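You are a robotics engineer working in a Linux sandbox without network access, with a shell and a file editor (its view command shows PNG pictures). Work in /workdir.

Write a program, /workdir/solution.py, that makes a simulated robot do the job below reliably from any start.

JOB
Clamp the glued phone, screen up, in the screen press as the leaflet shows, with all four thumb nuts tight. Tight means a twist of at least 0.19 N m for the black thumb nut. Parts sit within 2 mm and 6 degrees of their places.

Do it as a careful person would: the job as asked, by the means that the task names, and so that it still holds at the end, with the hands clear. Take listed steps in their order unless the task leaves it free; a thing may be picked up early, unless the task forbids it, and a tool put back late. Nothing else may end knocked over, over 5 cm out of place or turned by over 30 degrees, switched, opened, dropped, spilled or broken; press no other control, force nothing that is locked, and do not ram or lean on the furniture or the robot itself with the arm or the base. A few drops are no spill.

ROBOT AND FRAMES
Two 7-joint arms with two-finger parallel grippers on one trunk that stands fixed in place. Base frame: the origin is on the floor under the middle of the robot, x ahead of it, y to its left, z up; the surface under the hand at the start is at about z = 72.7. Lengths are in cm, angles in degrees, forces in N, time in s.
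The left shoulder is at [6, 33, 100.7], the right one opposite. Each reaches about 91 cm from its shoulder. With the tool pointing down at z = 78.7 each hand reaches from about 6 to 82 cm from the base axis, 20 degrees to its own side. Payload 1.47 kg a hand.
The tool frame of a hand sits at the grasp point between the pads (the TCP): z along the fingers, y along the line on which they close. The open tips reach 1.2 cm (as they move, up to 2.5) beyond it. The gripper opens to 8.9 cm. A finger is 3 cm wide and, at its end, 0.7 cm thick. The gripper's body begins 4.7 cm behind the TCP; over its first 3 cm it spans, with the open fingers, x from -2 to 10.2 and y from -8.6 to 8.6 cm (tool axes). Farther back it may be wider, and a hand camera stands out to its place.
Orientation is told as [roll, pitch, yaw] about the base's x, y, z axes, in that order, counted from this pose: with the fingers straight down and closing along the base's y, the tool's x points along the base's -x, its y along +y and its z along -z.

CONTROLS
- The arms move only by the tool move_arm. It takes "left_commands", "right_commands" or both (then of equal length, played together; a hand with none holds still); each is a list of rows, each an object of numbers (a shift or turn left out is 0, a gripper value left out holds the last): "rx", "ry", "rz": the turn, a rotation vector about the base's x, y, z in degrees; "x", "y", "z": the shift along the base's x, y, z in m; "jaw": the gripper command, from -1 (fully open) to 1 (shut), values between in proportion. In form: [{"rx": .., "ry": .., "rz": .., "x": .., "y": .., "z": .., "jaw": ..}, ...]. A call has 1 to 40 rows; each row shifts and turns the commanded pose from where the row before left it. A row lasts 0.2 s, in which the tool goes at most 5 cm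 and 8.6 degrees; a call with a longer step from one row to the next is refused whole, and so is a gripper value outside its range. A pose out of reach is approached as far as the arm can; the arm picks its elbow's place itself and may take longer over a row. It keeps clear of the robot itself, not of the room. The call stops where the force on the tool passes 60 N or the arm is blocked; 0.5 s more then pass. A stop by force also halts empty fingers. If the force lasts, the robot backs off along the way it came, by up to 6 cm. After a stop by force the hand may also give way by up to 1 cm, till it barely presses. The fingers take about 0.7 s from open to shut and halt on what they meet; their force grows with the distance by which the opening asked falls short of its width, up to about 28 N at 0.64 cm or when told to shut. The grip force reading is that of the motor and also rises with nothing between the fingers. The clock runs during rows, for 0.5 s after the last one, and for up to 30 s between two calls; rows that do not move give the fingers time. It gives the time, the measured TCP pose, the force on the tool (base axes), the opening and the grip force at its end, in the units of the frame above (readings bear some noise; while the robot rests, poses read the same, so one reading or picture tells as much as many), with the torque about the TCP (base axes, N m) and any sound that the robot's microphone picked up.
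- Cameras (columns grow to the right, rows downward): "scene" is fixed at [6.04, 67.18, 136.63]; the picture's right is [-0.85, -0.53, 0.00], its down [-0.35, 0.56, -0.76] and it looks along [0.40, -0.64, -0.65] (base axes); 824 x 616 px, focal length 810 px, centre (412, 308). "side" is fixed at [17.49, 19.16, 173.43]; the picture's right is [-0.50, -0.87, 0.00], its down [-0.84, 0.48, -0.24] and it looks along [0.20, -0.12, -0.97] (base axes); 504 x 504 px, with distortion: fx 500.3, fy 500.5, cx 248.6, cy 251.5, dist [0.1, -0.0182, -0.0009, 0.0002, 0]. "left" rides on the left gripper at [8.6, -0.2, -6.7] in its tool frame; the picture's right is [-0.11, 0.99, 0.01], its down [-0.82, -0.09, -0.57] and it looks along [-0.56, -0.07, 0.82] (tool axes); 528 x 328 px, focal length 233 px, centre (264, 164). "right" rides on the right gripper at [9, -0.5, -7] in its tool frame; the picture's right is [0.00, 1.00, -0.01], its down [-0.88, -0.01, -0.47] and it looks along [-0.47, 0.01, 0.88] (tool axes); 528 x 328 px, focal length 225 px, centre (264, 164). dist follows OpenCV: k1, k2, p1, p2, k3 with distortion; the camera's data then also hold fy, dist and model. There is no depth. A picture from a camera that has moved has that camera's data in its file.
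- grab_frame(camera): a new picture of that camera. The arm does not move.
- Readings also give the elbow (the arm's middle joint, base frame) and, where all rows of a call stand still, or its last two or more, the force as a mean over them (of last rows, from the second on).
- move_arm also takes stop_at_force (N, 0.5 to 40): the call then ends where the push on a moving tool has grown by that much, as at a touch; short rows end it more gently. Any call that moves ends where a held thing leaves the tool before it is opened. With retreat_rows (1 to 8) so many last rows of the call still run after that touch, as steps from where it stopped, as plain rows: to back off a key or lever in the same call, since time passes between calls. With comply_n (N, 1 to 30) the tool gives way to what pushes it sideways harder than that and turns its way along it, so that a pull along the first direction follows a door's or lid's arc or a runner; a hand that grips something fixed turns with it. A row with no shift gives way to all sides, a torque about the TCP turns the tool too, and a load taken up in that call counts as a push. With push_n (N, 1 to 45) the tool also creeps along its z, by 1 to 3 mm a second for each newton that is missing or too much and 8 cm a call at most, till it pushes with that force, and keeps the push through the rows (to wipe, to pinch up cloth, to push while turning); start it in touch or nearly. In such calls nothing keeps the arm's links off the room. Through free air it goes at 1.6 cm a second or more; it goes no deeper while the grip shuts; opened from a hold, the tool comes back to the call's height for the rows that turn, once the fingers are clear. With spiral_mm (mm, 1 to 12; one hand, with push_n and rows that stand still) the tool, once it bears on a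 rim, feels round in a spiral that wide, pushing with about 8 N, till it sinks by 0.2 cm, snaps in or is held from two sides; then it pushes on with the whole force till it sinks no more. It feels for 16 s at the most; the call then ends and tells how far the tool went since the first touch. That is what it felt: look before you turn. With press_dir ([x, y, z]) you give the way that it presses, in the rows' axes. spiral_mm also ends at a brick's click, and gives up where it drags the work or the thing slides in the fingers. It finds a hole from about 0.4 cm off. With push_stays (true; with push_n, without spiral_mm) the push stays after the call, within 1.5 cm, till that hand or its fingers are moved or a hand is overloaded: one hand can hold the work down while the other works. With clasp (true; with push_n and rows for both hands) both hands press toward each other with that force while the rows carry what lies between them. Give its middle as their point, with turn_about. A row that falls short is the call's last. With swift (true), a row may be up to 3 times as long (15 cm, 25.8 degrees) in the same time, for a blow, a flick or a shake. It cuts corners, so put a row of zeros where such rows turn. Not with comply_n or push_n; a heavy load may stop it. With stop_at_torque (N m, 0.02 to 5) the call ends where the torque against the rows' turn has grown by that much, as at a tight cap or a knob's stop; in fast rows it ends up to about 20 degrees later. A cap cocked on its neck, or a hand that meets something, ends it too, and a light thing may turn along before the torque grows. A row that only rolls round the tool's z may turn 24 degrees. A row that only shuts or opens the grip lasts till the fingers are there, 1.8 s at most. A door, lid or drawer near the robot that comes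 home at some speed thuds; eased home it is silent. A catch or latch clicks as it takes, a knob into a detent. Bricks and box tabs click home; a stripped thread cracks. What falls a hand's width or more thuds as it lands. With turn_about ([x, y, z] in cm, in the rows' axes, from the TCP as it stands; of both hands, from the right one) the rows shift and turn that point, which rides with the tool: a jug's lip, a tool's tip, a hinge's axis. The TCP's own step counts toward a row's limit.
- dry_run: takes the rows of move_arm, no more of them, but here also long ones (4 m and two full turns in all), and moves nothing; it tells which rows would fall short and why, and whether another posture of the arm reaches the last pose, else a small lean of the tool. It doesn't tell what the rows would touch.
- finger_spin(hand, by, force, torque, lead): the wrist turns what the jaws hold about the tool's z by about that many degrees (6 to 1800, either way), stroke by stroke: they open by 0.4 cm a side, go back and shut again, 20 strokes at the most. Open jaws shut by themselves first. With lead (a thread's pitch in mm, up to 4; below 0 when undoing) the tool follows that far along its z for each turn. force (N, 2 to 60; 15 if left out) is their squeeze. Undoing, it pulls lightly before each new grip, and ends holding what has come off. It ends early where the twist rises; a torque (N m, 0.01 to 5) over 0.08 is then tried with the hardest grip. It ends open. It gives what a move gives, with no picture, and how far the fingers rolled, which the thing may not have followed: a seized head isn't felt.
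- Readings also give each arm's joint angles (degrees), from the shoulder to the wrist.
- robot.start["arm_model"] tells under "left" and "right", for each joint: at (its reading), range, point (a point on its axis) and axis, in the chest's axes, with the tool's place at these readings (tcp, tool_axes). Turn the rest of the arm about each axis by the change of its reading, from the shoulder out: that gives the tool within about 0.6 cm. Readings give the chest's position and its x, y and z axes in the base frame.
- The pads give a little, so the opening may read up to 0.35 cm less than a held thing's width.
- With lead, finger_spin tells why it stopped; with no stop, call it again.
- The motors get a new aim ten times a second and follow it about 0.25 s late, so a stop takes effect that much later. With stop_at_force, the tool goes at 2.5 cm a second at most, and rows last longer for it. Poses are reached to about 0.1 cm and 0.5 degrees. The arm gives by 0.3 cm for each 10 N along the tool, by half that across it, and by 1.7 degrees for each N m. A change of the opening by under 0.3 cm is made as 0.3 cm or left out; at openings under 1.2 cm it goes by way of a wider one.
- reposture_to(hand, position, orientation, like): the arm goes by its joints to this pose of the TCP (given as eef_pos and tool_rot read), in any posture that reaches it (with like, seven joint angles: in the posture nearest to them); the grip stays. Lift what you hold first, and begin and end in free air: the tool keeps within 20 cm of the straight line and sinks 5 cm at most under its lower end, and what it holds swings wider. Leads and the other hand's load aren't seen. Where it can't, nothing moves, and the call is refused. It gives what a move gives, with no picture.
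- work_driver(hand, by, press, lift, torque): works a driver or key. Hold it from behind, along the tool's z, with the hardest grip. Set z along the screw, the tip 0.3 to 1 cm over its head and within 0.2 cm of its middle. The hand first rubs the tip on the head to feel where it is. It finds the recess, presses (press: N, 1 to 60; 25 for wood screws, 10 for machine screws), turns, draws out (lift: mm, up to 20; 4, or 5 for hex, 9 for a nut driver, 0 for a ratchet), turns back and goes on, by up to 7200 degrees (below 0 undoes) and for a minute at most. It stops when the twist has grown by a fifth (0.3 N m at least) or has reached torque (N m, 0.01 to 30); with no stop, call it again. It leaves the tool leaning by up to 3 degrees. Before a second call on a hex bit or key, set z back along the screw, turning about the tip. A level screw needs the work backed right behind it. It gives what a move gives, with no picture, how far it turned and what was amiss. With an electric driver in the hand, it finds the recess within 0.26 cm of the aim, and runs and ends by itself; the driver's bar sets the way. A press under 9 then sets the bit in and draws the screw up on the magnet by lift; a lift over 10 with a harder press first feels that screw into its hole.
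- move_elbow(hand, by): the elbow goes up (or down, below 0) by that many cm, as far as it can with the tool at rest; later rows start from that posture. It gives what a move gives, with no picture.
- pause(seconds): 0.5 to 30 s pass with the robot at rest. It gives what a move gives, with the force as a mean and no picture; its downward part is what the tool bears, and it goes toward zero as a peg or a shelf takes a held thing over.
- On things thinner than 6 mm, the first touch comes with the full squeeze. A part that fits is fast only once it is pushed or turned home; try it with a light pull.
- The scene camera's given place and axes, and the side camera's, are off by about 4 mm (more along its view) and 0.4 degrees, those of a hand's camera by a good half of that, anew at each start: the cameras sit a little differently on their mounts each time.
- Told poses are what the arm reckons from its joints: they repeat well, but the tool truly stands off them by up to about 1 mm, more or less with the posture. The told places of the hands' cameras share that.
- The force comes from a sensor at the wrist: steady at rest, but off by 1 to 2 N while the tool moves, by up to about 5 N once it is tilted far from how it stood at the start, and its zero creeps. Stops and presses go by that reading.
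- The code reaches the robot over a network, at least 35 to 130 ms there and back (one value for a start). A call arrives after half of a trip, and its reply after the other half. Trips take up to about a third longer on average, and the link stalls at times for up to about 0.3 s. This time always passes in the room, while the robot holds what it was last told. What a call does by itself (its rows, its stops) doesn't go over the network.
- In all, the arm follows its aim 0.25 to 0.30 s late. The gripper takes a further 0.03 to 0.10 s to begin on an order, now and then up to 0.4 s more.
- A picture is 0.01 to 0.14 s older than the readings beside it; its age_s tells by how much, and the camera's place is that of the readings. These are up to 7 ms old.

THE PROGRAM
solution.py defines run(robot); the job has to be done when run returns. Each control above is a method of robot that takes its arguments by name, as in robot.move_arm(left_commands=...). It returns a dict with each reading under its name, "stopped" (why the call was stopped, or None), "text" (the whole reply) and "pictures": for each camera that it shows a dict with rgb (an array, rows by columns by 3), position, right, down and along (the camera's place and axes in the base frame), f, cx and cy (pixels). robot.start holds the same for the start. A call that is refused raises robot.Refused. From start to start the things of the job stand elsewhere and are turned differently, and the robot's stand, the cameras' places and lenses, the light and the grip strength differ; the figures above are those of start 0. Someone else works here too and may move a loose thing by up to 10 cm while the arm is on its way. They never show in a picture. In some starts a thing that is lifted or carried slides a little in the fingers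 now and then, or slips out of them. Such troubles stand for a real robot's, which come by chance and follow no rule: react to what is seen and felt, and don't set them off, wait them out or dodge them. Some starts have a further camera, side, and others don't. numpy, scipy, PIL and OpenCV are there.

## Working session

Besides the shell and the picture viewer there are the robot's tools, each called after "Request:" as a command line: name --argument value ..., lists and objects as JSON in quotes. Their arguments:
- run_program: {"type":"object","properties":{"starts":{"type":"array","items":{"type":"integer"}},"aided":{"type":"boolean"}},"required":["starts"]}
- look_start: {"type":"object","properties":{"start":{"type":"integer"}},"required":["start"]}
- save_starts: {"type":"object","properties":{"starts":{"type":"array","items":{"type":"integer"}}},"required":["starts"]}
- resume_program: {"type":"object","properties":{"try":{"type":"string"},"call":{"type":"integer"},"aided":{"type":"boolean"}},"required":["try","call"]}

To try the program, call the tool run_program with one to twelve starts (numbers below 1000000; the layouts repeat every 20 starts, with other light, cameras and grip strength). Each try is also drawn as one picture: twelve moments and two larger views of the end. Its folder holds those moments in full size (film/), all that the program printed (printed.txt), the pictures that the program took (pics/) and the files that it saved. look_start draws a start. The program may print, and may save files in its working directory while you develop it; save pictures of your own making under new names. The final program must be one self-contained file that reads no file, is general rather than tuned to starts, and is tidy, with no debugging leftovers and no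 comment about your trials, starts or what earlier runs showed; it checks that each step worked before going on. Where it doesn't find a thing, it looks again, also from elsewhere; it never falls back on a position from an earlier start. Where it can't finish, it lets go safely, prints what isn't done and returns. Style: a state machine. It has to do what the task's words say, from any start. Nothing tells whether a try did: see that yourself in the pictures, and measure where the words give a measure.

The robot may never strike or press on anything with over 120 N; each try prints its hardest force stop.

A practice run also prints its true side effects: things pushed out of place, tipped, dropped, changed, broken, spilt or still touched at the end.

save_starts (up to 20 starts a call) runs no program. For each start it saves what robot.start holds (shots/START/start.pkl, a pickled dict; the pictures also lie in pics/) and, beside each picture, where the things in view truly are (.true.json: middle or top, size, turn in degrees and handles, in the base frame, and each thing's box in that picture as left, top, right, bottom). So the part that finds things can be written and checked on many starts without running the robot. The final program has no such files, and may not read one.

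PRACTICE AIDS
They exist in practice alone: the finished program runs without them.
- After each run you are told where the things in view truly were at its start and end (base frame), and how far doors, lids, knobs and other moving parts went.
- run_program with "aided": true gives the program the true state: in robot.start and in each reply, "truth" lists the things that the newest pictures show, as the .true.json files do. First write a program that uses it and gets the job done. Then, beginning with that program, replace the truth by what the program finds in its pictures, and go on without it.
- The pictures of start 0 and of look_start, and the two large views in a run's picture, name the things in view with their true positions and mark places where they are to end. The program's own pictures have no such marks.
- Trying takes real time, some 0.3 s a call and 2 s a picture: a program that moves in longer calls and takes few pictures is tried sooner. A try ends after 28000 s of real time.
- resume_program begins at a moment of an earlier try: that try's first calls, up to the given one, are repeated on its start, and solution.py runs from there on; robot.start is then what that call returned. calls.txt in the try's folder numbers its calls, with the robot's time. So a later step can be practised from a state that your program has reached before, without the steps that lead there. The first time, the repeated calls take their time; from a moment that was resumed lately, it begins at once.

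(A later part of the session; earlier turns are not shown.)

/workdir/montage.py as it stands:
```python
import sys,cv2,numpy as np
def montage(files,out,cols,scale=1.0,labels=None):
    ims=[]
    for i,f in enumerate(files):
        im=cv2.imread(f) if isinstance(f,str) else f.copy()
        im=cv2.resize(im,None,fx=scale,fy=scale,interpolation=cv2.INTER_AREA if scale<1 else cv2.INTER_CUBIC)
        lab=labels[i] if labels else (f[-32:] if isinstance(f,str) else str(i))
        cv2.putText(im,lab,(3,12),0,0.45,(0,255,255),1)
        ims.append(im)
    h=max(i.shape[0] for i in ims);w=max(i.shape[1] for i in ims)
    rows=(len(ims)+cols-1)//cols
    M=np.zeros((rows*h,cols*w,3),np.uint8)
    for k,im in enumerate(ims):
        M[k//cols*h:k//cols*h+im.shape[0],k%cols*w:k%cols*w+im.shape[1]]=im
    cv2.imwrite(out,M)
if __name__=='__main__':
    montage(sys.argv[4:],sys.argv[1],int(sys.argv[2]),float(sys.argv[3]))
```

View /workdir/tmp/m.png

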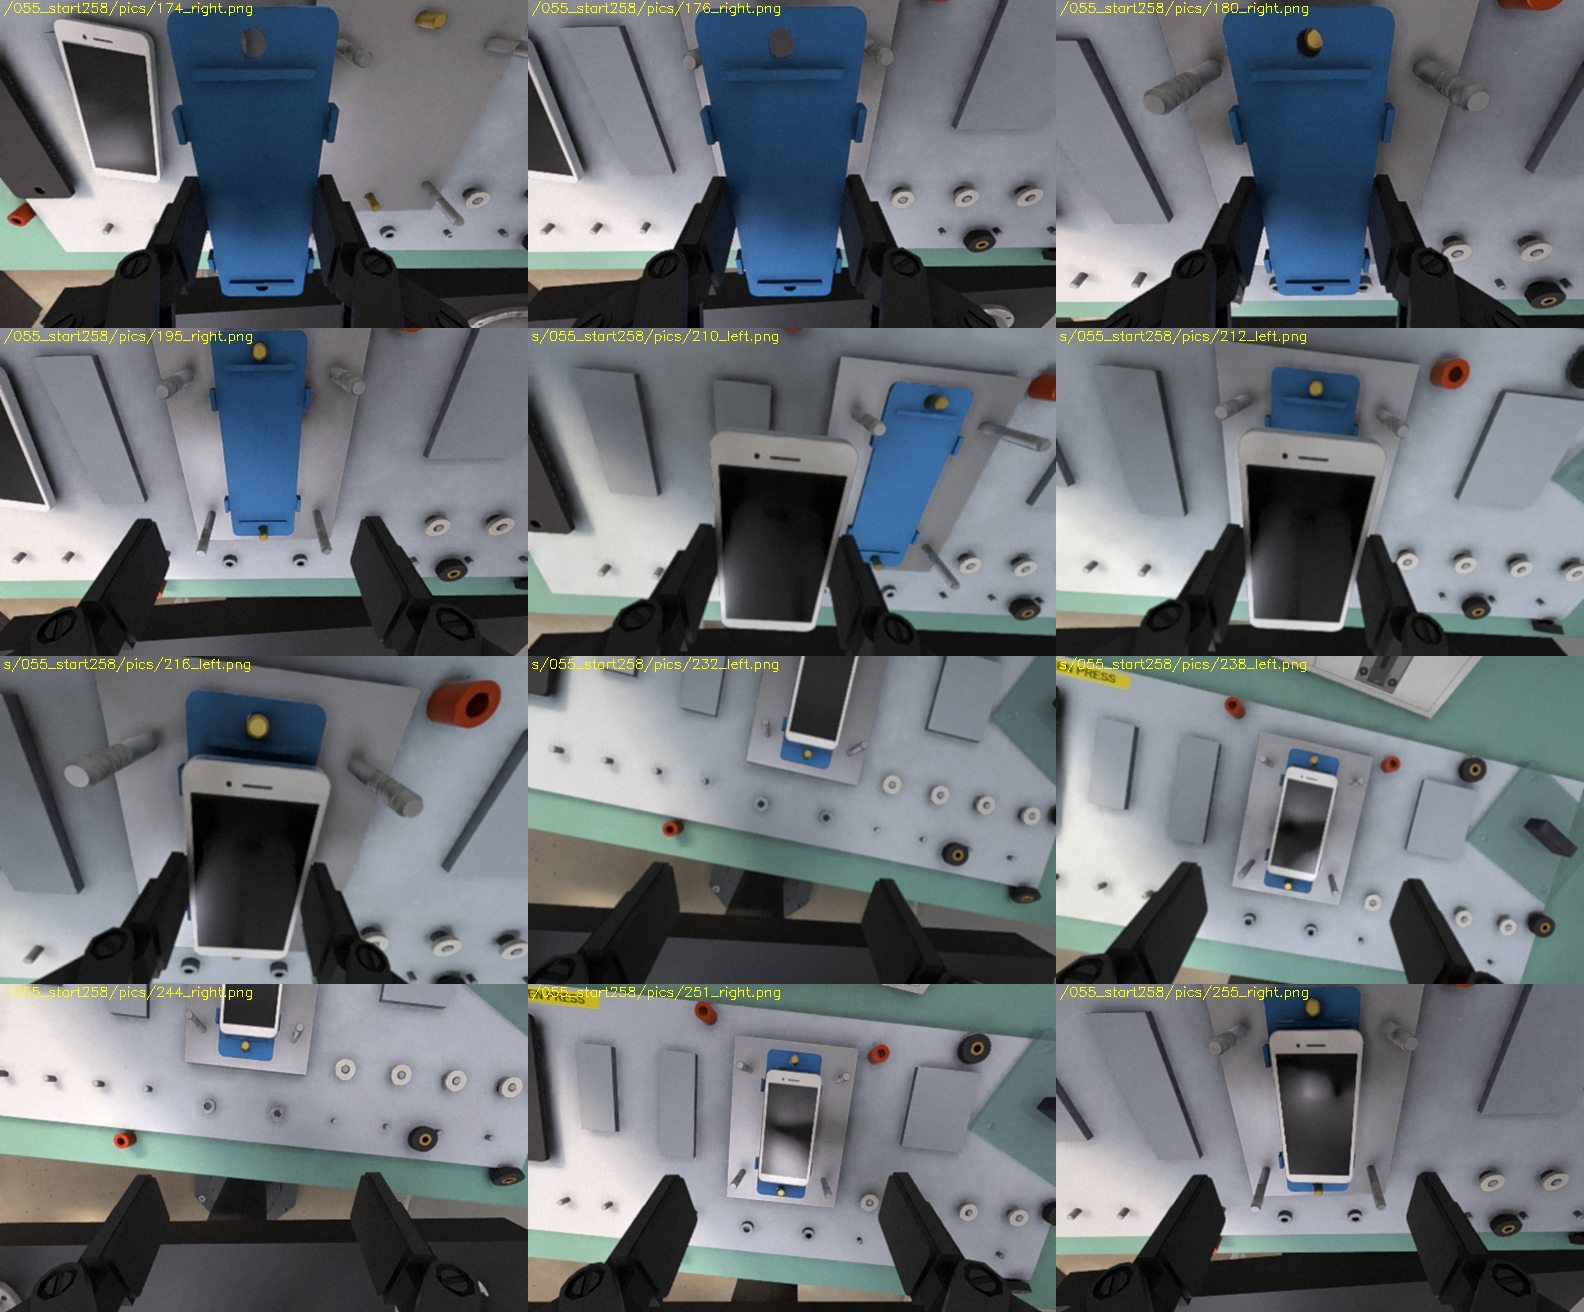

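```bash
cd /workdir && P=runs/055_start258/pics && python montage.py tmp/m.png 3 1.0 $P/265_right.png $P/280_right.png $P/299_right.png $P/310_right.png $P/318_right.png $P/334_left.png $P/336_left.png $P/339_left.png $P/367_left.png $P/374_left.png $P/385_right.png $P/391_right.png
```

```text
(no output)
```

View /workdir/tmp/m.png

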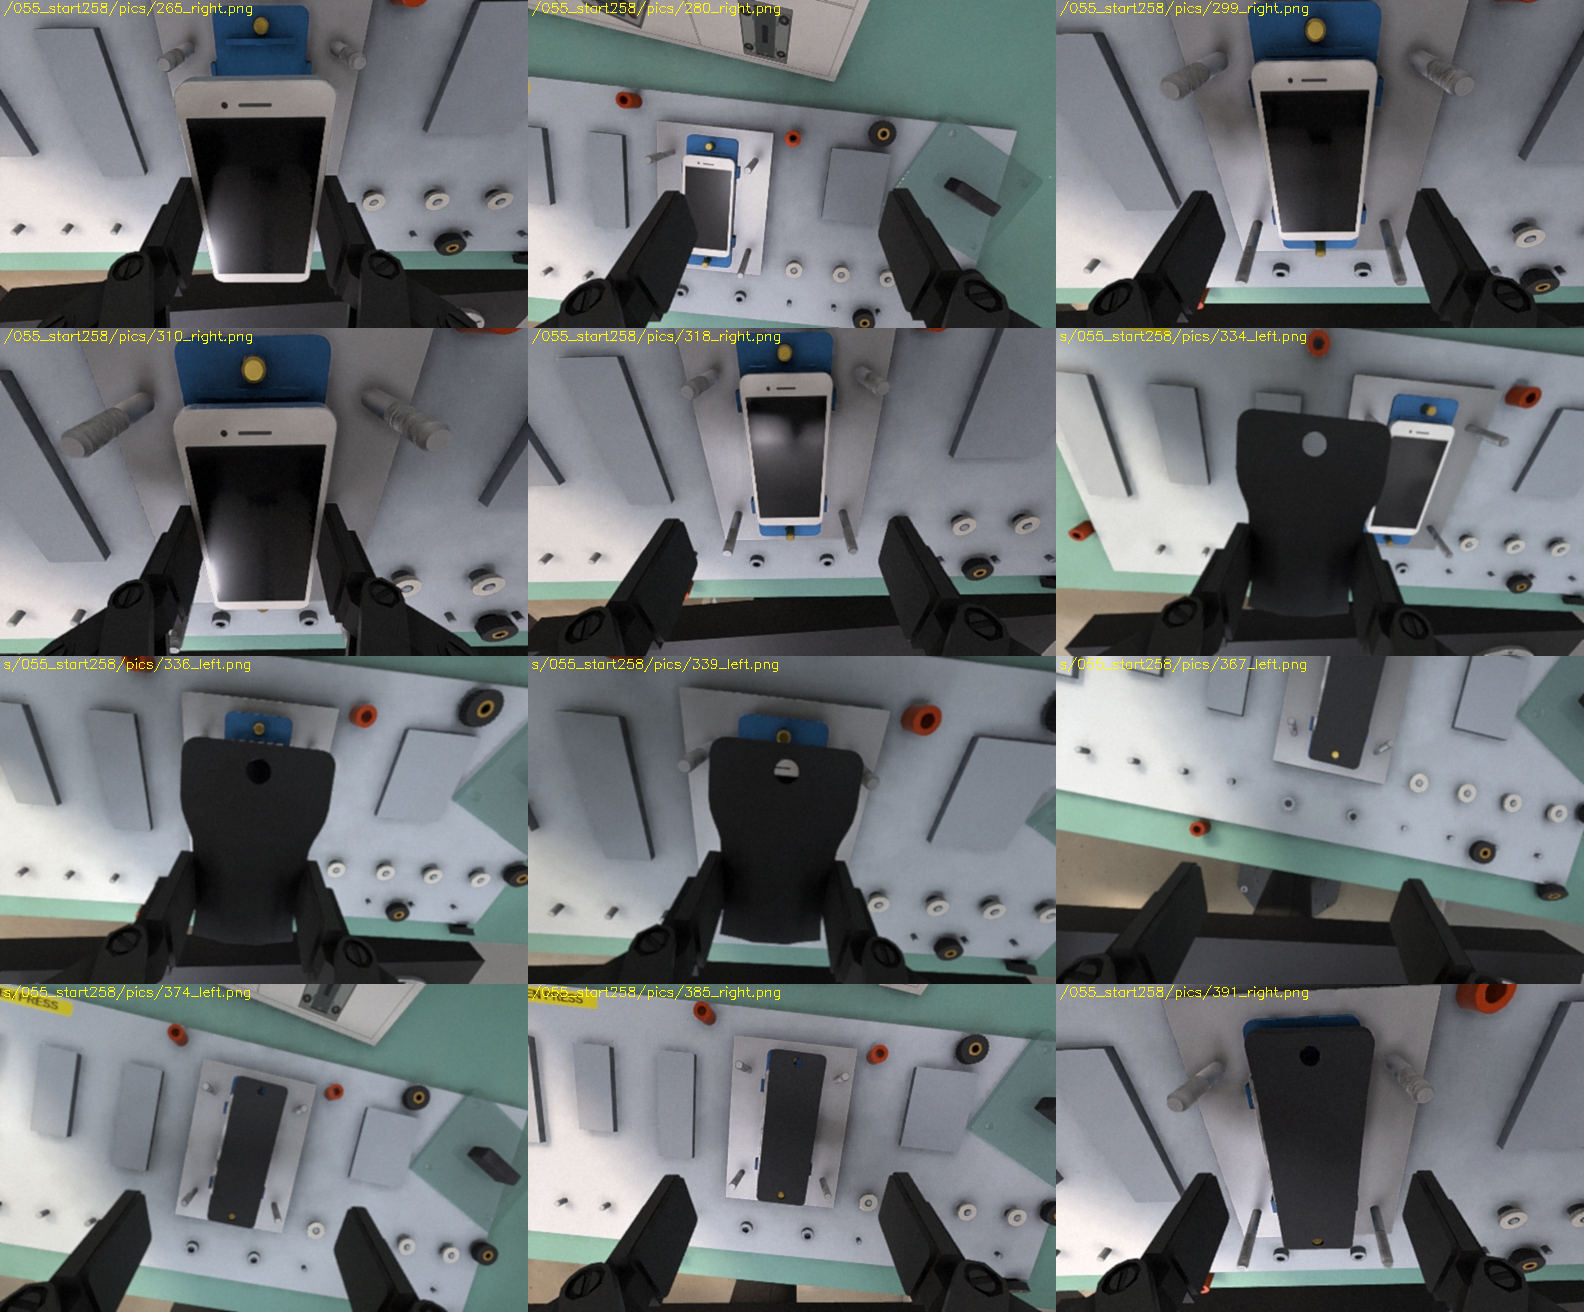

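```bash
cd /workdir && P=runs/055_start258/pics && python montage.py tmp/m.png 3 1.0 $P/398_right.png $P/401_right.png $P/403_right.png $P/414_right.png $P/420_right.png $P/430_left.png $P/510_left.png $P/512_left.png $P/522_left.png $P/527_left.png $P/569_left.png $P/588_left.png
```

```text
(no output)
```

View /workdir/tmp/m.png

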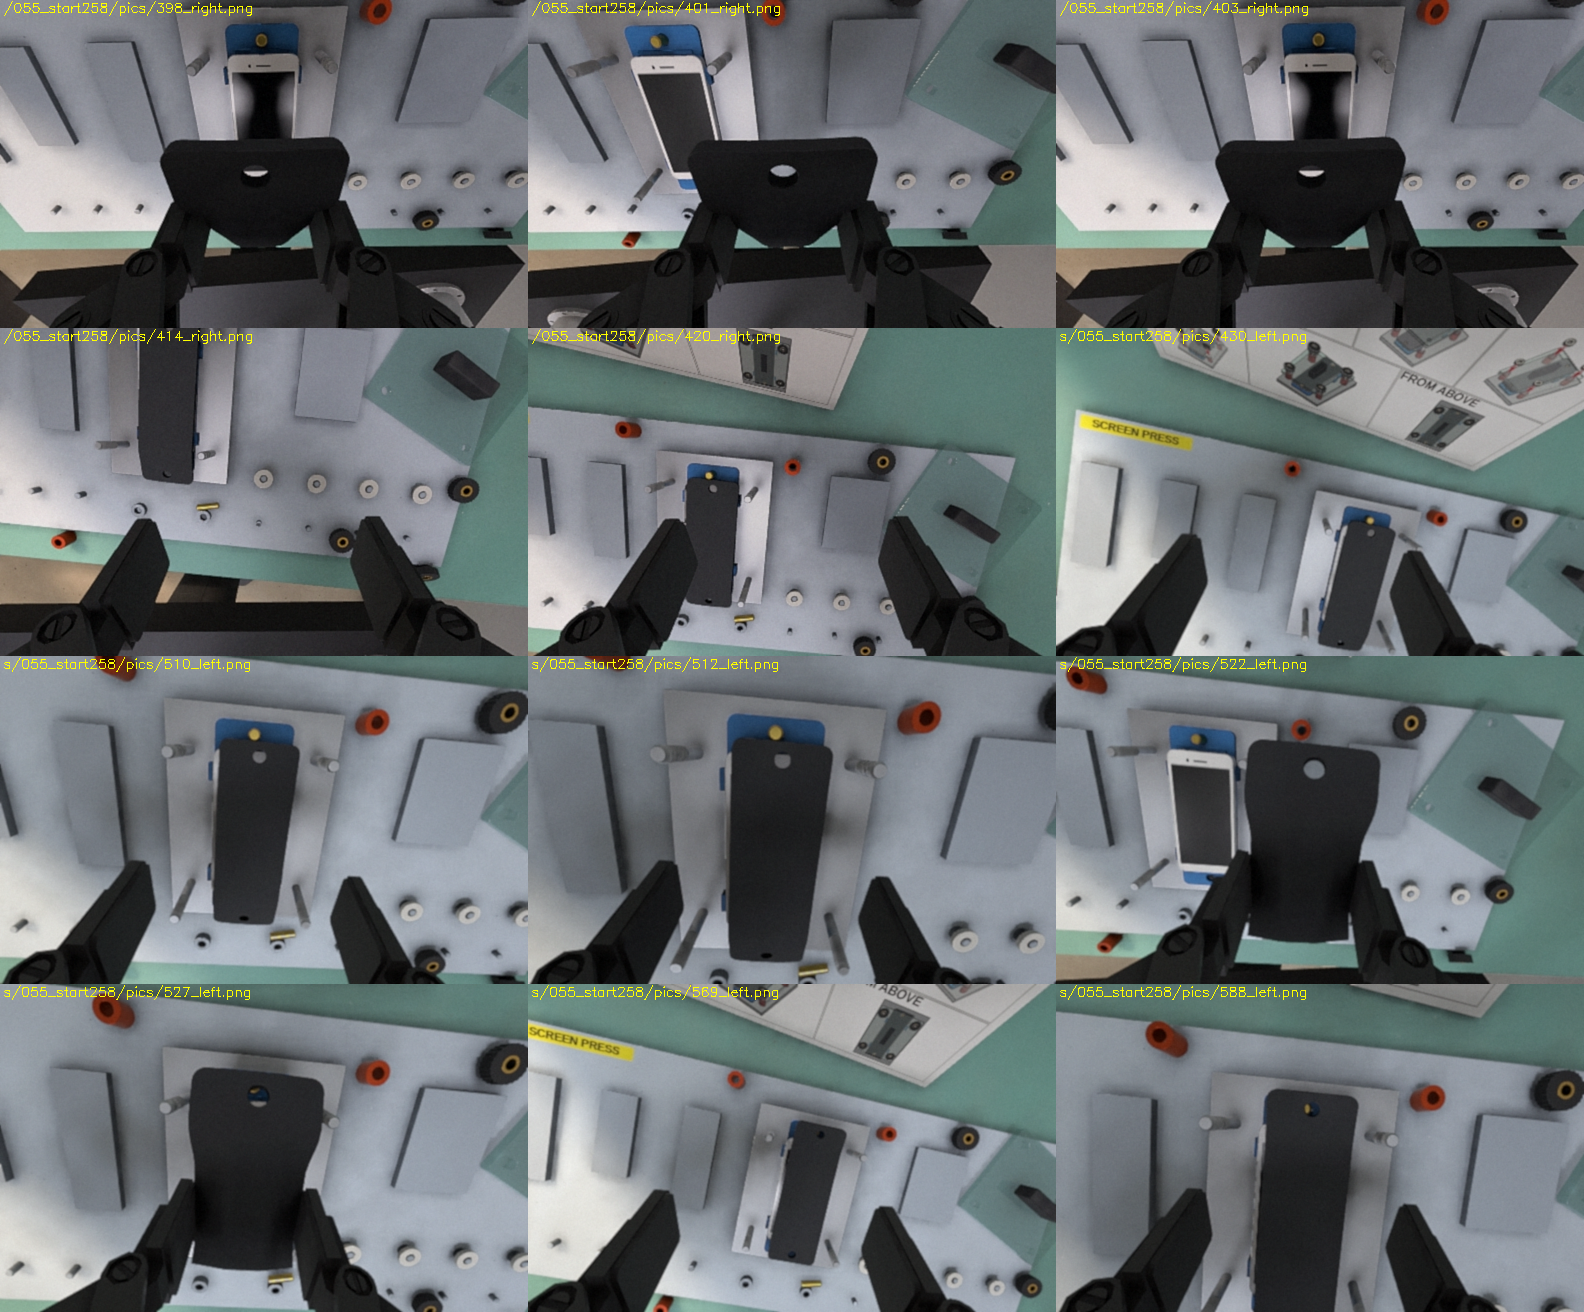

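```bash
cd /workdir && cp solution.py final_055.py && cat src/p5_arm.py && cat build.sh && cat dbg.py | head -120
```

```text
# ---------------------------------------------------------------- arms

DOWN = np.diag([-1.0, 1.0, -1.0, 1.0])  # the tool at roll, pitch and yaw 0
FULL_OPEN = 8.88
HAND_LENGTH = 24.7  # from the TCP to the wrist
GIVE = 0.015  # cm by which the arm gives across the tool, for each newton


class Setback(Exception):
    """A step did not go as meant."""


def tool_pose(position, yaw, lean=0.0):
    """At yaw 180 the camera is on the far side of the hand; leaning raises it."""
    return level(position, yaw) @ DOWN @ turned(Y * lean)


def tool_yaw(pose):
    return heading(pose[:3, 1]) - 90


def tool_lean(pose):
    return np.degrees(np.arcsin(pose[2, 0]))


def withdrawn(pose, way):
    """The tool's pose so much farther up, without a shift along the line on which it closes."""
    return shifted(way * unit(Z - pose[:3, 1] * pose[2, 1])) @ pose


def rows_for(poses):
    """Rows of move_arm that lead from the first of these poses through the others."""
    return [dict(zip(("x", "y", "z", "rx", "ry", "rz"),
                     np.r_[(place_of(b) - place_of(a)) / 100, turn_between(a, b)].tolist()))
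            for a, b in zip(poses, poses[1:])]


def jaw_row(width):
    return dict(jaw=float(np.clip(1 - 2 * width / FULL_OPEN, -1, 1)))


class Arm:
    def __init__(self, robot, name):
        self.robot, self.name = robot, name
        self.side = 1 if name == "left" else -1
        self.shoulder = np.array([6.0, 33.0 * self.side, 100.7])
        self.home = tool_pose([38, 44 * self.side, 106], 180)
        self.readings = robot.start
        self.mount_error = np.eye(4)
        self.offset = np.zeros(3)  # of the tool from where the joints put it
        self.gripped = (0, 0)  # the openings between which the fingers have their part
        self.lost = False  # whether a thing has left the fingers since they last moved
        self.tare = 0.0  # the upward force that the sensor last told in free air

    def read(self, key):
        return np.array(self.readings[f"{self.name}_{key}"], float)

    @property
    def pose(self):
        pose = shifted(self.read("eef_pos") + self.offset)
        pose[:3, :3] = Rotation.from_euler("xyz", self.read("tool_rot"), degrees=True).as_matrix()
        return pose @ DOWN

    @property
    def width(self):
        return float(self.read("width"))

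    def above(self, pose):
        return self.pose[2, 3] - pose[2, 3]

    def twist_about(self, point):
        """The torque on the tool about an upright axis through the point, in N m."""
        lever = (place_of(self.pose) - point) / 100
        return self.read("ft_torque")[2] + np.cross(lever, self.read("force"))[2]

    def posture(self, pose):
        """With the elbow up: the reach to spare, the wrist's bend and its twist from the middle."""
        axis = pose[:3, 2]
        wrist = place_of(pose) - HAND_LENGTH * axis - self.shoulder
        forearm = wrist
        for _ in range(3):
            joint = wrist - 7.6 * unit(forearm - axis * (forearm @ axis))
            span, out = np.linalg.norm(joint), unit(joint)
            droop = np.arccos(min((span ** 2 + 35.2 ** 2 - 29.8 ** 2) / (70.4 * span), 1)) + 0.22
            forearm = np.cos(droop) * out - np.sin(droop) * unit(Z - out * out[2])
        return min(63.8 - span, (span - 11.5) / 2), angle_between(forearm, axis), heading(forearm @ pose[:3, :3])

    def between(self, start, goal, step=3.5, turn=7.5):
        """Poses along a straight way that turns the hand the way its last joint can."""
        spin = wrap(tool_yaw(goal) - tool_yaw(start))
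        swing = turn_between(start, turned(-Z * spin) @ goal)
        way, origin = place_of(goal) - place_of(start), place_of(start)

        def poses(spin, count):
            return [shifted(way * s) @ turned(Z * spin * s, origin) @ turned(swing * s, origin)
                    @ start for s in np.linspace(0, 1, count + 1)]

        def worst_twist(spin):
            return np.abs(np.unwrap([self.posture(p)[2] for p in poses(spin, 10)], period=360)).max()

        if abs(spin) > 15 or np.linalg.norm(way) > 15:
            spin = min(spin, spin - 360 * np.sign(spin), key=worst_twist)
        steps = max(np.linalg.norm(way) / step, (abs(spin) + np.linalg.norm(swing)) / turn)
        return poses(spin, int(steps) + 1)[1:]

    def call(self, control, **arguments):
        """Use a control; gives why it was stopped, or None."""
        self.readings = getattr(self.robot, control)(**arguments)
        self.lost |= "left the tool" in (self.readings["stopped"] or "")
        return self.readings["stopped"]

    def play(self, rows, **options):
        for first in range(0, len(rows), 40):
            stopped = self.call("move_arm", **{f"{self.name}_commands": rows[first:first + 40]},
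                                **options)
            if stopped:
                return stopped
        return None

    def follow(self, poses, width=None, **options):
        """Go through the poses and come to rest; gives why it was stopped, or None."""
        rows = rows_for([self.pose] + poses) + [{}, {}]
        if width is not None:
            rows[0].update(jaw_row(width))
        return self.play(rows, **options)

    def go(self, goal, width=None, step=3.5, **options):
        return self.follow(self.between(self.pose, goal, step), width, **options)

    def feel(self, goal, force=5.0, step=0.12, **options):
        """Go slowly toward the goal; tells whether something was met."""
        return bool(self.go(goal, step=step, stop_at_force=force, **options))

    def shift(self, way, step=0.6):
        return self.go(shifted(way) @ self.pose, step=step)

    def bear_down(self, force, seconds, poses=(), **options):
        """Creep straight down till the tool pushes with this force, through the poses and after."""
        rows = rows_for([self.pose, *poses]) + [{}] * round(5 * seconds)
        self.play(rows, push_n=min(force + self.tare, 45), press_dir=[0, 0, -1], **options)
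        if self.lost:
            raise Setback("the part has left the fingers")

    def sink(self, goal, force, **options):
        """Creep down past the goal's height, unless the tool bears first; tells whether it did."""
        while self.above(goal) > 0:
            before = self.pose
            self.bear_down(force, 1.6 + 0.8 * self.above(goal), **options)
            if self.above(before) > -0.1 or self.read("force")[2] > self.tare + force / 2:
                break
        return self.above(goal) <= 0

    def set_width(self, width):
        self.play([jaw_row(width)])
        self.lost = False

    def grip(self, width, squeeze=None):
        """Shut the fingers on a part, on a soft one only by so much; tells whether they have it."""
        soft = squeeze is not None
        self.gripped = max(width - (1.0 if soft else 0.4), 0.12), width + 0.25
        self.set_width(width - (squeeze if soft else 0.8))
        for _ in range(10 * soft):  # the fingers may bounce on it for a while
            before, self.lost = self.width, False
            if not self.play([{}] * 4) and abs(self.width - before) < 0.06:
                break
        return self.holding

    @property
    def holding(self):
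        """Whether the opening suits the part; soft ones give so much that it takes a look too."""
        return not self.lost and self.gripped[0] < self.width < self.gripped[1]

    def tuck_elbow(self):
        """Raise the elbow where it has swung far aside, above all outward, into the room."""
        out = unit(carry(self.pose, -Z * HAND_LENGTH) - self.shoulder)
        elbow, up = self.read("elbow") - self.shoulder, unit(Z - out * out[2])
        swing = self.side * np.degrees(np.arctan2(np.cross(up, out) @ elbow, up @ elbow))
        if not -40 < swing < 20:
            before = self.pose  #DBG
            with contextlib.suppress(self.robot.Refused):
                self.call("move_elbow", hand=self.name, by=20)
            elbow = self.read("elbow") - self.shoulder; log("tuck", self.name, round(swing), round(self.side * np.degrees(np.arctan2(np.cross(up, out) @ elbow, up @ elbow))), distance(before, self.pose))  #DBG

    def can_follow(self, poses):
        picks = np.unique(np.linspace(0, len(poses) - 1, 40).round().astype(int))
        rows = rows_for([self.pose] + [poses[i] for i in picks])
        try:
            reply = self.robot.dry_run(**{f"{self.name}_commands": rows})
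        except self.robot.Refused:
            return False
        if "every row" not in reply["text"]: log("dry", reply["text"][:300])  #DBG
        return f"{self.name} hand would fall short" not in reply["text"]

    def picture(self):
        return self.robot.grab_frame(camera=self.name)["pictures"][self.name]

    def view_of(self, picture, pose, width):
        view = View(picture, shifted(self.offset) @ camera_pose(picture) @ self.mount_error)
        view.covers.append((finger_shape(width), pose, 0.02))
        return view

    def look(self):
        return self.view_of(self.picture(), self.pose, self.width)

    def calibrate(self, shots):
        """Find how the camera truly sits from the fingers in its (picture, pose, width) shots."""
        mounts = [inverse(pose) @ shifted(self.offset) @ camera_pose(picture) for picture, pose, _ in shots]
        views = [View(picture, mount) for (picture, _, _), mount in zip(shots, mounts)]
        mount = mounts[0]
        fingers = fit([finger_outline(width) for _, _, width in shots], np.eye(4), views,
                      (0.15, 0.15, 0.3), 0.2, axes=mount[:3, :3], pivot=place_of(mount),
                      slack=0.1, noise=0.8)
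        if fingers.score > 0.6:
            self.mount_error = inverse(fingers.pose @ mount) @ mount
        log("mount", self.name, place_of(self.mount_error), turn_between(np.eye(4), self.mount_error), fingers.score)  #DBG

    def unwind(self):
        """From anywhere in free air, take the usual posture at the resting place."""
        turn = Rotation.from_matrix((self.home @ DOWN)[:3, :3]).as_euler("xyz", degrees=True)
        self.call("reposture_to", hand=self.name, position=place_of(self.home).tolist(),
                  orientation=turn.tolist(), like=[-20, -35, 0, 135, 0, 75, -20])


#!/bin/bash
# [R=checkpoint] build.sh [extra.py] : debug build
cd /workdir
cat src/p1*.py dbg.py src/p[2-9]*.py $1 > solution.py
if [ -n "$R" ]; then sed -i "s#^RESUME = None#RESUME = '/workdir/$(ls $R | tail -1)'#" solution.py; fi
python -m py_compile solution.py
import pickle, time, os
np.set_printoptions(precision=2, suppress=True, linewidth=250)
CALLS = [0]
def log(*a):
    with open("log.txt", "a") as f:
        print(f"[{CALLS[0]}]", *[round(float(x), 3) if isinstance(x, (float, np.floating)) else x for x in a], file=f)
class Counted:
    def __init__(s, r):
        s.r, s.start, s.Refused, s.last = r, r.start, r.Refused, r.start
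    def __getattr__(s, n):
        if n.startswith('__'): raise AttributeError(n)
        def f(**k):
            CALLS[0] += 1
            o = getattr(s.r, n)(**k)
            if n == "grab_frame":
                pickle.dump(dict(o, last={k: v for k, v in s.last.items() if k != "pictures"}), open(f"v{CALLS[0]:04d}.pkl", "wb"))
            elif n != "dry_run":
                s.last = o
                if o["stopped"]: log("  stop:", o["stopped"][:170])
            return o
        return f
RESUME = None
def checkpoint(job, state):
    r = job.robot
    for o in [job] + job.arms: o.robot = None
    for a in job.arms: a.readings = {k: v for k, v in a.readings.items() if k != "pictures"}
    class P(pickle.Pickler):
        def persistent_id(s, o):
            return o.__name__ if isinstance(o, type) and globals().get(o.__name__) is o else None
    P(open(f"c{CALLS[0]:04d}_{state.name}.pkl", "wb")).dump((job, state.name, CALLS[0]))
    for o in [job] + job.arms: o.robot = r
def unpickle(f):
    class U(pickle.Unpickler):
        def persistent_load(s, n): return globals()[n]
    return U(open(f, "rb")).load()
def restore(robot):
    job, state, CALLS[0] = unpickle(RESUME)
    for o in [job] + job.arms: o.robot = robot
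    for a in job.arms: a.readings = robot.start if "left_eef_pos" in robot.start else a.readings
    return job, State[state]
def resume(robot):
    job, state = restore(robot)
    job.run(state)
def resume(robot):
    job, state = restore(robot)
    job.bench.set_scale(job.bench.scale); vars(job.bench).setdefault('base', job.bench.kit)
    for k, v in vars(Job(robot)).items(): vars(job).setdefault(k, v)
    job.run(state)
def resume(robot):
    job, state = restore(robot)
    job.bench.set_scale(job.bench.scale); vars(job.bench).setdefault('base', job.bench.kit)
    fresh = Job(robot)
    for k, v in vars(fresh).items(): vars(job).setdefault(k, v)
    for a, b in zip(job.arms, fresh.arms):
        for k, v in vars(b).items(): vars(a).setdefault(k, v)
    job.state = state
    job.run()
def resume(robot):
    job, state = restore(robot)
    job.bench.set_scale(job.bench.scale); vars(job.bench).setdefault('doubted', [])
    fresh = Job(robot)
    for k, v in vars(fresh).items(): vars(job).setdefault(k, v)
    for a, b in zip(job.arms, fresh.arms):
        for k, v in vars(b).items(): vars(a).setdefault(k, v)
    job.state = state
    job.run()
```

```bash
cd /workdir && cat src/p4_bench.py
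```

```text
# ---------------------------------------------------------------- the bench

ORDER = dict(dowel=2, mould=1, phone=1, pad=1, sleeve=4, plate=1, washer=4, nut=4)
ROUND = ("dowel", "sleeve", "washer", "nut")
REVERSIBLE = ("dowel", "sleeve", "washer")  # both ends are alike
SQUEEZES = dict(mould=0.5, pad=0.6)  # by how much the fingers shut on the soft kinds
UPPER = ("plate", "washer", "nut")  # once fitted, they show better than the press under them
BENEATH = dict(mould="dowel", phone="mould", pad="phone", plate="sleeve", washer="plate", nut="washer")
SURE, CERTAIN = 0.5, 0.7  # qualities of a match from which on a part, or one askew, counts as seen
CELL = 0.2  # of the charts in which parts are sought
# The patch of colour by which a part is noticed: half sizes (or radius, 0), and its heights.
PATCHES = dict(mould=(7.9, 2.8, [0.4]), phone=(4.83, 2.5, [0.76]), pad=(7.9, 2.7, [0.5]),
               nut=(1.4, 0, [0.9, 1.5]), plate=(2.86, 0.71, [1.9, 2.6]),
               sleeve=(0.85, 0, [0.9]), washer=(1.05, 0, [0.3, 1.0]), dowel=(0.45, 0, [0.4, 1.8]))
LOOKALIKES = dict(pad=["phone"], plate=["phone", "pad", "nut"], nut=["phone", "pad"],
                  washer=["phone"], dowel=["nut", "sleeve"])


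@dataclass(eq=False)
class Part:
    kind: str
    pose: np.ndarray
    quality: float = 1.0
    seat: int = None  # which of its kind's seats it has
    run: float = 0.0  # of a nut: how far it has been turned down its thread
    snug: bool = False  # and whether it has been tightened

    @property
    def colour(self):
        """What it looks like; of a washer on edge, only the top of the rim is lit."""
        return "rim" if self.kind == "washer" and 50 < tilt_of(self.pose) < 130 else self.kind


class Bench:
    """What is known of the kit, the leaflet and the parts."""

    def __init__(self, kit, scale):
        self.leaflet = self.table = None
        self.gauged = False  # whether its height has been felt
        self.loose, self.fitted = [], []
        self.doubted = []  # parts that the hand went for and did not get
        self.kit = self.base = kit  # the poses of the tray and of the press that stands on it
        self.set_scale(scale)

    def set_scale(self, scale):
        self.scale = scale
        self.press = press_shape().scaled(scale)
        self.tray = tray_shape().add(holders_shape()).scaled(scale)
        self.shapes = {kind: part_shape(kind).scaled(scale) for kind in ORDER}

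    def move_press(self, pose):
        self.base = level([*pose[:2, 3], self.base[2, 3]], yaw_of(pose))
        for part in self.fitted:
            part.pose = self.seat(part.kind, part.seat)

    @classmethod
    def find(cls, views):
        """The bench, if the pictures show the tray with the press on it."""
        cell = 0.5
        xs, ys = np.arange(10, 100, cell), np.arange(-80, 70, cell)
        grid = lattice(xs, ys, [TABLE_GUESS + 0.8]).reshape(len(xs), len(ys), 3)
        green, yellow = chart_of(views, "table", grid), chart_of(views, "dowel", grid)
        layers = list(itertools.product(range(-30, 31, 2), (0.97, 1.0, 1.03)))
        scores = np.array([0.5 * stands_out(yellow, LABEL, yaw, 1.5, cell / size)
                           - stands_out(green, TRAY, yaw, 2.0, cell / size)
                           for yaw, size in layers])
        for layer, row, column in peaks(scores, 0.1, 5, 6):
            yaw, size = layers[layer]
            guess = level(grid[row, column] - Z * TRAY_TOP, yaw)
            both = tray_shape().add(press_shape())
            kit = fit(both.scaled(size), guess, views, (0.7, 0.9, 0.7), (0, 0, 1.2),
                      stretch=0.015, slack=0.7)
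            size *= kit.scale
            kit = fit(both.scaled(size), kit.pose, views, 0.3, (0, 0, 0.4), stretch=0.01, slack=0.7)
            size *= kit.scale
            if fit(press_shape().scaled(size), kit.pose, views, 0.1, 0.1, slack=0.7).score > 0.5:
                return cls(kit.pose, size)
        return None

    def assembly(self):
        """The shape of the press with the upper parts that are fitted."""
        shape = Shape().add(self.press)
        for part in self.fitted:
            if part.kind in UPPER:
                shape.add(self.shapes[part.kind], place_of(inverse(self.base) @ part.pose))
        return shape

    def find_press(self, views):
        """Follow the press, should it have been pushed on its tray."""
        press = self.assembly()
        for reach in (0, 10):
            ways = lattice(spread(-reach, reach, 2.5), spread(-reach, reach, 2.5), [0])
            best = max((fit(press, shifted(way) @ self.base, views, (0.7, 0.7, 0),
                            (0, 0, 2 + reach / 2), slack=0.7) for way in ways), key=lambda f: f.score)
            log("again", place_of(best.pose) - place_of(self.base), turn_between(self.base, best.pose)[2], best.score, reach)  #DBG
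            if best.score > 0.55:
                if distance(best.pose, self.base) + abs(turn_between(self.base, best.pose)[2]) / 4 > 0.5:
                    self.move_press(best.pose)
                return

    def at(self, x, y, z):
        """The pose of a place on the tray, given at scale 1."""
        return self.kit @ shifted(self.scale * np.array([x, y, z]))

    def on_press(self, x, y, z):
        return self.base @ shifted(self.scale * np.array([x, y, z]))

    def seat(self, kind, number):
        """The pose in which a part is to end."""
        below = dict(phone=["mould"], pad=["mould", "phone"], plate=["sleeve"],
                     washer=["sleeve", "plate"], nut=["sleeve", "plate", "washer"])
        height = sum(HEIGHTS[other] for other in below.get(kind, ()))
        if kind == "dowel":
            return self.on_press(*HOLES[number], -HOLE_DEPTH)
        return self.on_press(*(STUDS[number] if kind in ROUND else (0, 0)), height)

    def entry(self, kind):
        """The height of a part's underside where it first meets what guides it to its seat."""
        dowels = HEIGHTS["dowel"] - HOLE_DEPTH
        return self.at(0, 0, dict(dowel=0, mould=dowels, phone=0.76, pad=dowels).get(kind, STUD_TOP))[2, 3]

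    def free_seats(self, kind):
        taken = [part.seat for part in self.fitted if part.kind == kind]
        return [number for number in range(ORDER[kind]) if number not in taken]

    @property
    def due(self):
        """The kind of part that the leaflet calls for next."""
        return next((kind for kind in ORDER if self.free_seats(kind)), None)

    def seat_of(self, part):
        """The number of the free seat in or on which a round part stands, else None."""
        for number in self.free_seats(part.kind) if part.kind in ROUND and tilt_of(part.pose) < 10 else ():
            way = place_of(part.pose) - place_of(self.seat(part.kind, number))
            if np.linalg.norm(way[:2]) < 0.4 and way[2] < dict(dowel=1.0, nut=1.2).get(part.kind, 0.3):
                return number
        return None

    def obstacles(self, but=None):
        clouds = [self.cloud(part) for part in self.fitted + self.loose if part is not but]
        return np.vstack([carry(self.kit, self.tray.cloud), carry(self.base, self.press.cloud),
                          self.leaflet] + clouds)

    def middle(self, part):
        return carry(part.pose, Z * HEIGHTS[part.kind] * self.scale / 2)

    def cloud(self, part):
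        return carry(part.pose, self.shapes[part.kind].cloud)

    def covers(self, parts, margin=0.05):
        return [(self.shapes[part.kind], part.pose, margin) for part in parts]

    def balance(self, view):
        """Tell a picture the colour that the bare tray has in it."""
        x, y, hx, hy = TRAY
        spots = lattice(spread(x - hx + 1, x + hx - 1, 1), spread(y - hy + 1, y + hy - 1, 1),
                        [TRAY_TOP])
        spots = spots[(spots[:, 0] < -10) | (np.abs(spots[:, 1] + 8) < 1) | (spots[:, 1] < -26)
                      | (np.abs(spots[:, 1] - 8) < 1) | (spots[:, 0] > 10)]
        colours = view.colours(carry(self.kit, spots * self.scale))
        colours = colours[colours.max(1) < 1.7 * colours.min(1)]  # a coloured part may be in the way
        if len(colours) > 30:
            view.grey = np.median(colours, axis=0)
        return view

    def ground(self, points, parts=(), least=1.5):
        """The height at these points of the faces that are at least twice so wide."""
        height = np.full(len(points), self.at(0, 0, TABLE_TOP)[2, 3])
        things = [(self.tray, self.kit), (self.press, self.base)]
        for shape, pose in things + [(self.shapes[p.kind], p.pose) for p in parts]:
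            local = carry(inverse(pose), points)[:, :2]
            for solid in shape.solids[shape.solids[:, 3:5].min(1) > least]:
                over = (np.abs(local - solid[:2]) < solid[3:5]).all(1)
                height[over] = np.maximum(height[over], pose[2, 3] + solid[2] + solid[5])
        return height

    def find_leaflet(self, views):
        guesses = [self.at(x, y, TABLE_TOP + 0.4) @ turned(Z * yaw)
                   for x in (16, 20) for y in spread(-15, 15, 6) for yaw in spread(-21, 21, 7)]
        card, views = leaflet_shape(), [view.behind([(self.tray, self.kit, 0.7)]) for view in views]
        fits = [fit(card, guess, views, (1.2, 1.8, 0), (0, 0, 2.2), "table", stretch=0.03,
                    pivot=place_of(guess), slack=0.7) for guess in guesses]
        best = max(fits, key=lambda f: f.score * np.sqrt(f.length))
        self.leaflet = carry(best.pose, card.cloud * best.scale)
        log('leaflet', place_of(inverse(self.kit) @ best.pose), yaw_of(best.pose) - yaw_of(self.kit), best.score)  #DBG
        return best.score > 0.6

    def match(self, part, views):
        """How well the part's outline agrees with a patch of its colour."""
        hx, hy, _ = PATCHES[part.kind]
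        cloud = self.shapes[part.kind].cloud
        if part.kind in ("phone", "plate"):
            heights = [HEIGHTS[part.kind], cloud[:, 2].max() / self.scale]
            cloud = lattice([-hx, hx], [-hy, hy], heights) * self.scale
        cloud = carry(part.pose, cloud)
        if part.colour == "rim":
            cloud = cloud[cloud[:, 2] > cloud[:, 2].max() - 0.6]
        return overlap(views, part.colour, cloud)

    def presence(self, part, view):
        """Whether a picture shows a fitted part in its place; None where too little is in sight."""
        others = [other for other in self.fitted if other is not part]
        view = view.behind(self.covers(others) + [(self.press, self.base, 0.05)])
        found = fit(self.shapes[part.kind], part.pose, [view], (0.1, 0.1, 0), 0.3, part.kind)
        log("presence", part.kind, part.seat, found.score, distance(found.pose, part.pose), round(found.length), self.match(part, [view]))  #DBG
        return None if found.length < 30 else found.score > 0.75

    def settled(self, kind, pose):
        """The pose put exactly on what is under it, and how far above that it was."""
        shape = self.shapes[kind]
        if kind in REVERSIBLE and tilt_of(pose) > 135:
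            pose = pose @ overturned(kind, self.scale)
        if tilt_of(pose) < (4.0 if kind in ROUND else 1.5):
            pose = level(place_of(pose), yaw_of(pose))
        elif tilt_of(pose) > 175:
            pose = level(place_of(pose)) @ turned(X * 180)
        elif abs(tilt_of(pose) - 90) < 5:
            pose = turned(swing_between(pose[:3, 2], pose[:3, 2] * [1, 1, 0]), carry(pose, shape.middle)) @ pose
        points = carry(pose, np.vstack([shape.cloud, [0, 0, 0]]))
        pegs = kind == "washer" and tilt_of(pose) < 1
        gap = (points[:, 2] - self.ground(points, self.fitted, 0.6 if pegs else 1.5)).min()
        return shifted(-Z * gap) @ pose, gap

    def measure(self, part, views, doubt=1.0):
        """The part as it lies in the pictures, from a guess that is about right."""
        kind, shape, slant = part.kind, self.shapes[part.kind], tilt_of(part.pose)
        askew = abs(slant - 90 * round(slant / 90)) > 3
        tilt = 4.0 if askew else dict(nut=4.0, plate=2.0, dowel=0.0, sleeve=0.0).get(kind, 1.0)
        yaw = 4.0 if kind not in ROUND else 10.0 if slant > 20 else 0.0
        found = fit(shape, part.pose, views, (0.2 * doubt, 0.2 * doubt, 0.3 if tilt else 0.08),
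                    (tilt, tilt, yaw * doubt), kind, slack=0.5)
        rest, gap = self.settled(kind, found.pose)
        leeway = 0.55 if kind == "washer" and tilt_of(rest) < 1 else 0.35
        if abs(gap) < leeway:  # else it rests on something unknown
            found = fit(shape, rest, views, (0.12, 0.12, 0), (0, 0, yaw / 8), kind, stretch=0.01, slack=0.5)
        part = Part(kind, found.pose)
        colour = self.match(part, views)
        if kind == "pad":  # it may be bent
            part.quality = ((found.score + colour) / 2) ** 2 * min(colour / 0.85, 1) * (gap > -leeway)
        elif part.colour == "rim":
            part.quality = 0.8 * found.score ** 2 * min(colour / 0.42, 1)
        else:
            outline = max(found.score, colour) if kind in ("dowel", "sleeve") else found.score  # they gleam
            part.quality = outline ** 2 * min(colour / 0.7, 1)
        if max(gap, part.pose[2, 3] - self.ground(self.middle(part)[None])[0]) < -leeway:
            part.quality *= 0.6  # it would be sunk in the tray
        part.detail = (found.score, colour)  #DBG
        return part

    def blind(self, kind, views):
        """The views without the known things that look like this kind."""
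        x, y, hx, hy = LABEL
        outlines = [self.leaflet] + [self.cloud(p) for p in self.loose
                                     if p.kind in LOOKALIKES.get(kind, ())]
        if kind in ("dowel", "washer"):
            corners = lattice([x - hx, x + hx], [y - hy, y + hy], [TRAY_TOP])
            outlines.append(carry(self.kit, corners * self.scale))
        return [view.without(outlines) for view in views]

    def area(self):
        """A grid of points on the table all round the kit."""
        xs, ys = np.arange(-36, 28, CELL), np.arange(-56, 56, CELL)
        return carry(self.at(0, 0, TABLE_TOP), lattice(xs, ys, [0])).reshape(len(xs), len(ys), 3)

    def find_table(self, views):
        """Note over which points of the area the table lies."""
        grid, (x, y, hx, hy) = self.area(), self.scale * np.array(TRAY)
        beyond = (np.abs(carry(inverse(self.kit), grid)[..., :2] - [x, y]) - [hx, hy]).max(2)
        green = chart_of(views, "table", grid)
        green = (green > 0.5 * np.median(green[np.abs(beyond - 1.5) < 0.7])).astype(np.uint8)
        green = cv2.morphologyEx(green, cv2.MORPH_OPEN, np.ones((9, 9))) | (beyond < 2)
        hull = cv2.convexHull(cv2.findNonZero(green))
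        self.table = cv2.fillConvexPoly(green, hull, 1)

    def candidates(self, kind, views, thorough=False):
        """For each patch of the kind's colour, the poses in which a part may rest there."""
        hx, hy, heights = PATCHES[kind]
        grid, small = self.area(), kind in ROUND
        ground = self.ground(grid.reshape(-1, 3), self.fitted + self.loose * small).reshape(grid.shape[:2])
        near = np.ones((11, 11) if small else (21, 21))
        floors = [np.dstack([grid[..., :2], spill(ground, near)]) for spill in (cv2.dilate, cv2.erode)]
        charts = [chart_of(views, kind, floor + Z * height).clip(-0.2) for floor in floors for height in heights]
        stacks = [list(itertools.product(charts, [0] if small else range(0, 180, 10), [hx]))]
        if kind == "nut":  # on a dark ground it is noticed by its bright middle
            stacks[0] += [(-chart, 0, 0.6) for chart in charts]
        if small and thorough:  # on its side it makes a narrower, higher patch
            colour, half = ("rim", 0.45) if kind == "washer" else (kind, 0.6 * hx)
            stacks.append([(chart_of(views, colour, floor + Z * 1.7 * hx), 0, half) for floor in floors])
        for layers in stacks:
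            scores = np.array([stands_out(chart, (0, 0, half, hy), yaw, 0.7, CELL / self.scale)
                               for chart, yaw, half in layers])
            scores *= (cv2.dilate if small else cv2.erode)(self.table, near)
            for layer, row, column in peaks(scores, 0.15, 11, ORDER[kind] + (20 if thorough else 10)):
                places = np.unique([floor[row, column] for floor in floors], axis=0)
                yield [level(place, yaw_of(self.kit) + layers[layer][1]) for place in places]
        for x, y in WASHER_PEGS if kind == "washer" else ():
            yield [self.at(x, y, RISER_TOP)]
        for number in self.free_seats(kind) if kind == self.due and small else ():
            seat = shifted(Z * THREAD * (kind == "nut")) @ self.seat(kind, number)
            yield [seat, shifted(Z * 0.4) @ seat]

    def tumbled(self, kind, views, rest):
        """The part, lying any way near a resting pose, that best covers a patch of its colour."""
        chance, middle, small = np.random.default_rng(0), self.shapes[kind].middle, kind in ROUND
        ways, turns = ((0.4, 0.4, 0.4), (60, 60, 60)) if small else ((0.4, 0.8, 1.3), (30, 10, 6))
        parts = [Part(kind, rest)] + [Part(kind, shifted(Z * 3) @ rest)] * (not small)
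        for share in (1, 0.6, 0.3, 0.15):
            parts += [Part(kind, part.pose @ shifted(share * chance.normal(0, ways))
                           @ turned(share * chance.normal(0, turns), middle))
                      for part in parts * (240 // len(parts))]
            parts = sorted(parts, key=lambda part: -self.match(part, views))[:6]
        return parts

    def best_of(self, guesses, views):
        if guesses[0].kind == "phone":  # its patch of colour doesn't tell which way round it lies
            guesses = [replace(guess, pose=guess.pose @ turned(Z * a) @ shifted(X * 0.2))
                       for guess in guesses for a in (0, 180)]
        return max((self.measure(guess, views) for guess in guesses), key=lambda part: part.quality)

    def guesses(self, kind, views, rest, thorough):
        """A part in each of the ways in which it is likely to rest at a place."""
        upright = [Part(kind, rest)] + [Part(kind, rest @ overturned(kind, self.scale))] * (kind == "nut")
        if kind not in ROUND or (kind == "washer" and not thorough):
            return upright
        play = 0.27 * max(HEIGHTS[kind], 1.3)
        fallen = [Part(kind, rest @ turned(Z * a) @ shifted(X * b) @ lying(kind, self.scale))
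                  for a in range(0, 180 if kind in REVERSIBLE else 360, 20) for b in (-play, 0, play)]
        fallen.sort(key=lambda part: -self.match(part, views))
        return upright + fallen[:9 if thorough else 1:3]

    def among(self, part, others, reach=1.2):
        """Whether one of the others is at the part's place, seen from above."""
        return any(np.linalg.norm((self.middle(part) - self.middle(other))[:2]) < reach for other in others)

    def search(self, kind, views, thorough=False):
        """The parts of a kind that the pictures show, the surest first."""
        views, parts, places = self.blind(kind, views), [], []
        border = 12 if kind in ROUND else 40
        for rests in self.candidates(kind, views, thorough):
            spot = place_of(rests[0]) + Z
            close = sorted(views, key=lambda view: (not view.sees(spot[None], border)[0],
                                                    np.linalg.norm(place_of(view.pose) - spot)))[:3]
            guesses = [guess for rest in rests for guess in self.guesses(kind, close, rest, thorough)]
            parts.append(self.best_of(guesses, close))
            places.append((rests[-1], close))
        certain = [part for part in parts if part.quality > CERTAIN]
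        for rest, close in places * thorough:
            if not self.among(Part(kind, rest), certain):
                askew = self.best_of(self.tumbled(kind, close, rest), close)
                parts += [askew] * bool(askew.quality > CERTAIN)
        found = []
        for part in sorted(parts, key=lambda part: -part.quality):
            if part.quality > SURE and not self.among(part, found, 1.4):
                found.append(part)
        return found

    def take_stock(self, views):
        """Find all the parts that are still loose; one that is due may lie any way."""
        self.loose = []
        for kind in filter(self.free_seats, PATCHES):
            alike = (kind, "dowel") if kind == self.due else ROUND
            fitted = [part for part in self.fitted if part.kind in alike]
            wanted = len(self.free_seats(kind))
            for thorough in (False, True):
                found = [part for part in self.search(kind, views, thorough) if not self.among(part, fitted)]
                trusted = [part for part in found if not self.among(part, self.doubted)]
                log("stock", kind, *[f"{self.middle(p)} t{tilt_of(p.pose):.0f} q{p.quality:.2f}" for p in found])  #DBG
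                if kind != self.due or len(trusted) >= wanted:
                    break
            self.loose += sorted(found, key=lambda part: part not in trusted)[:wanted]
```

```bash
cd /workdir && cat > x_peek.py <<'EOF'
def run(robot):
    r = robot.start
    for k in ("left_eef_pos","left_tool_rot","left_force","left_width","right_eef_pos","right_tool_rot","right_force","right_width"):
        print(k, r.get(k))
    robot.grab_frame(camera="left"); robot.grab_frame(camera="right"); robot.grab_frame(camera="scene")
EOF
cp x_peek.py solution.py
```

```text
(no output)
```

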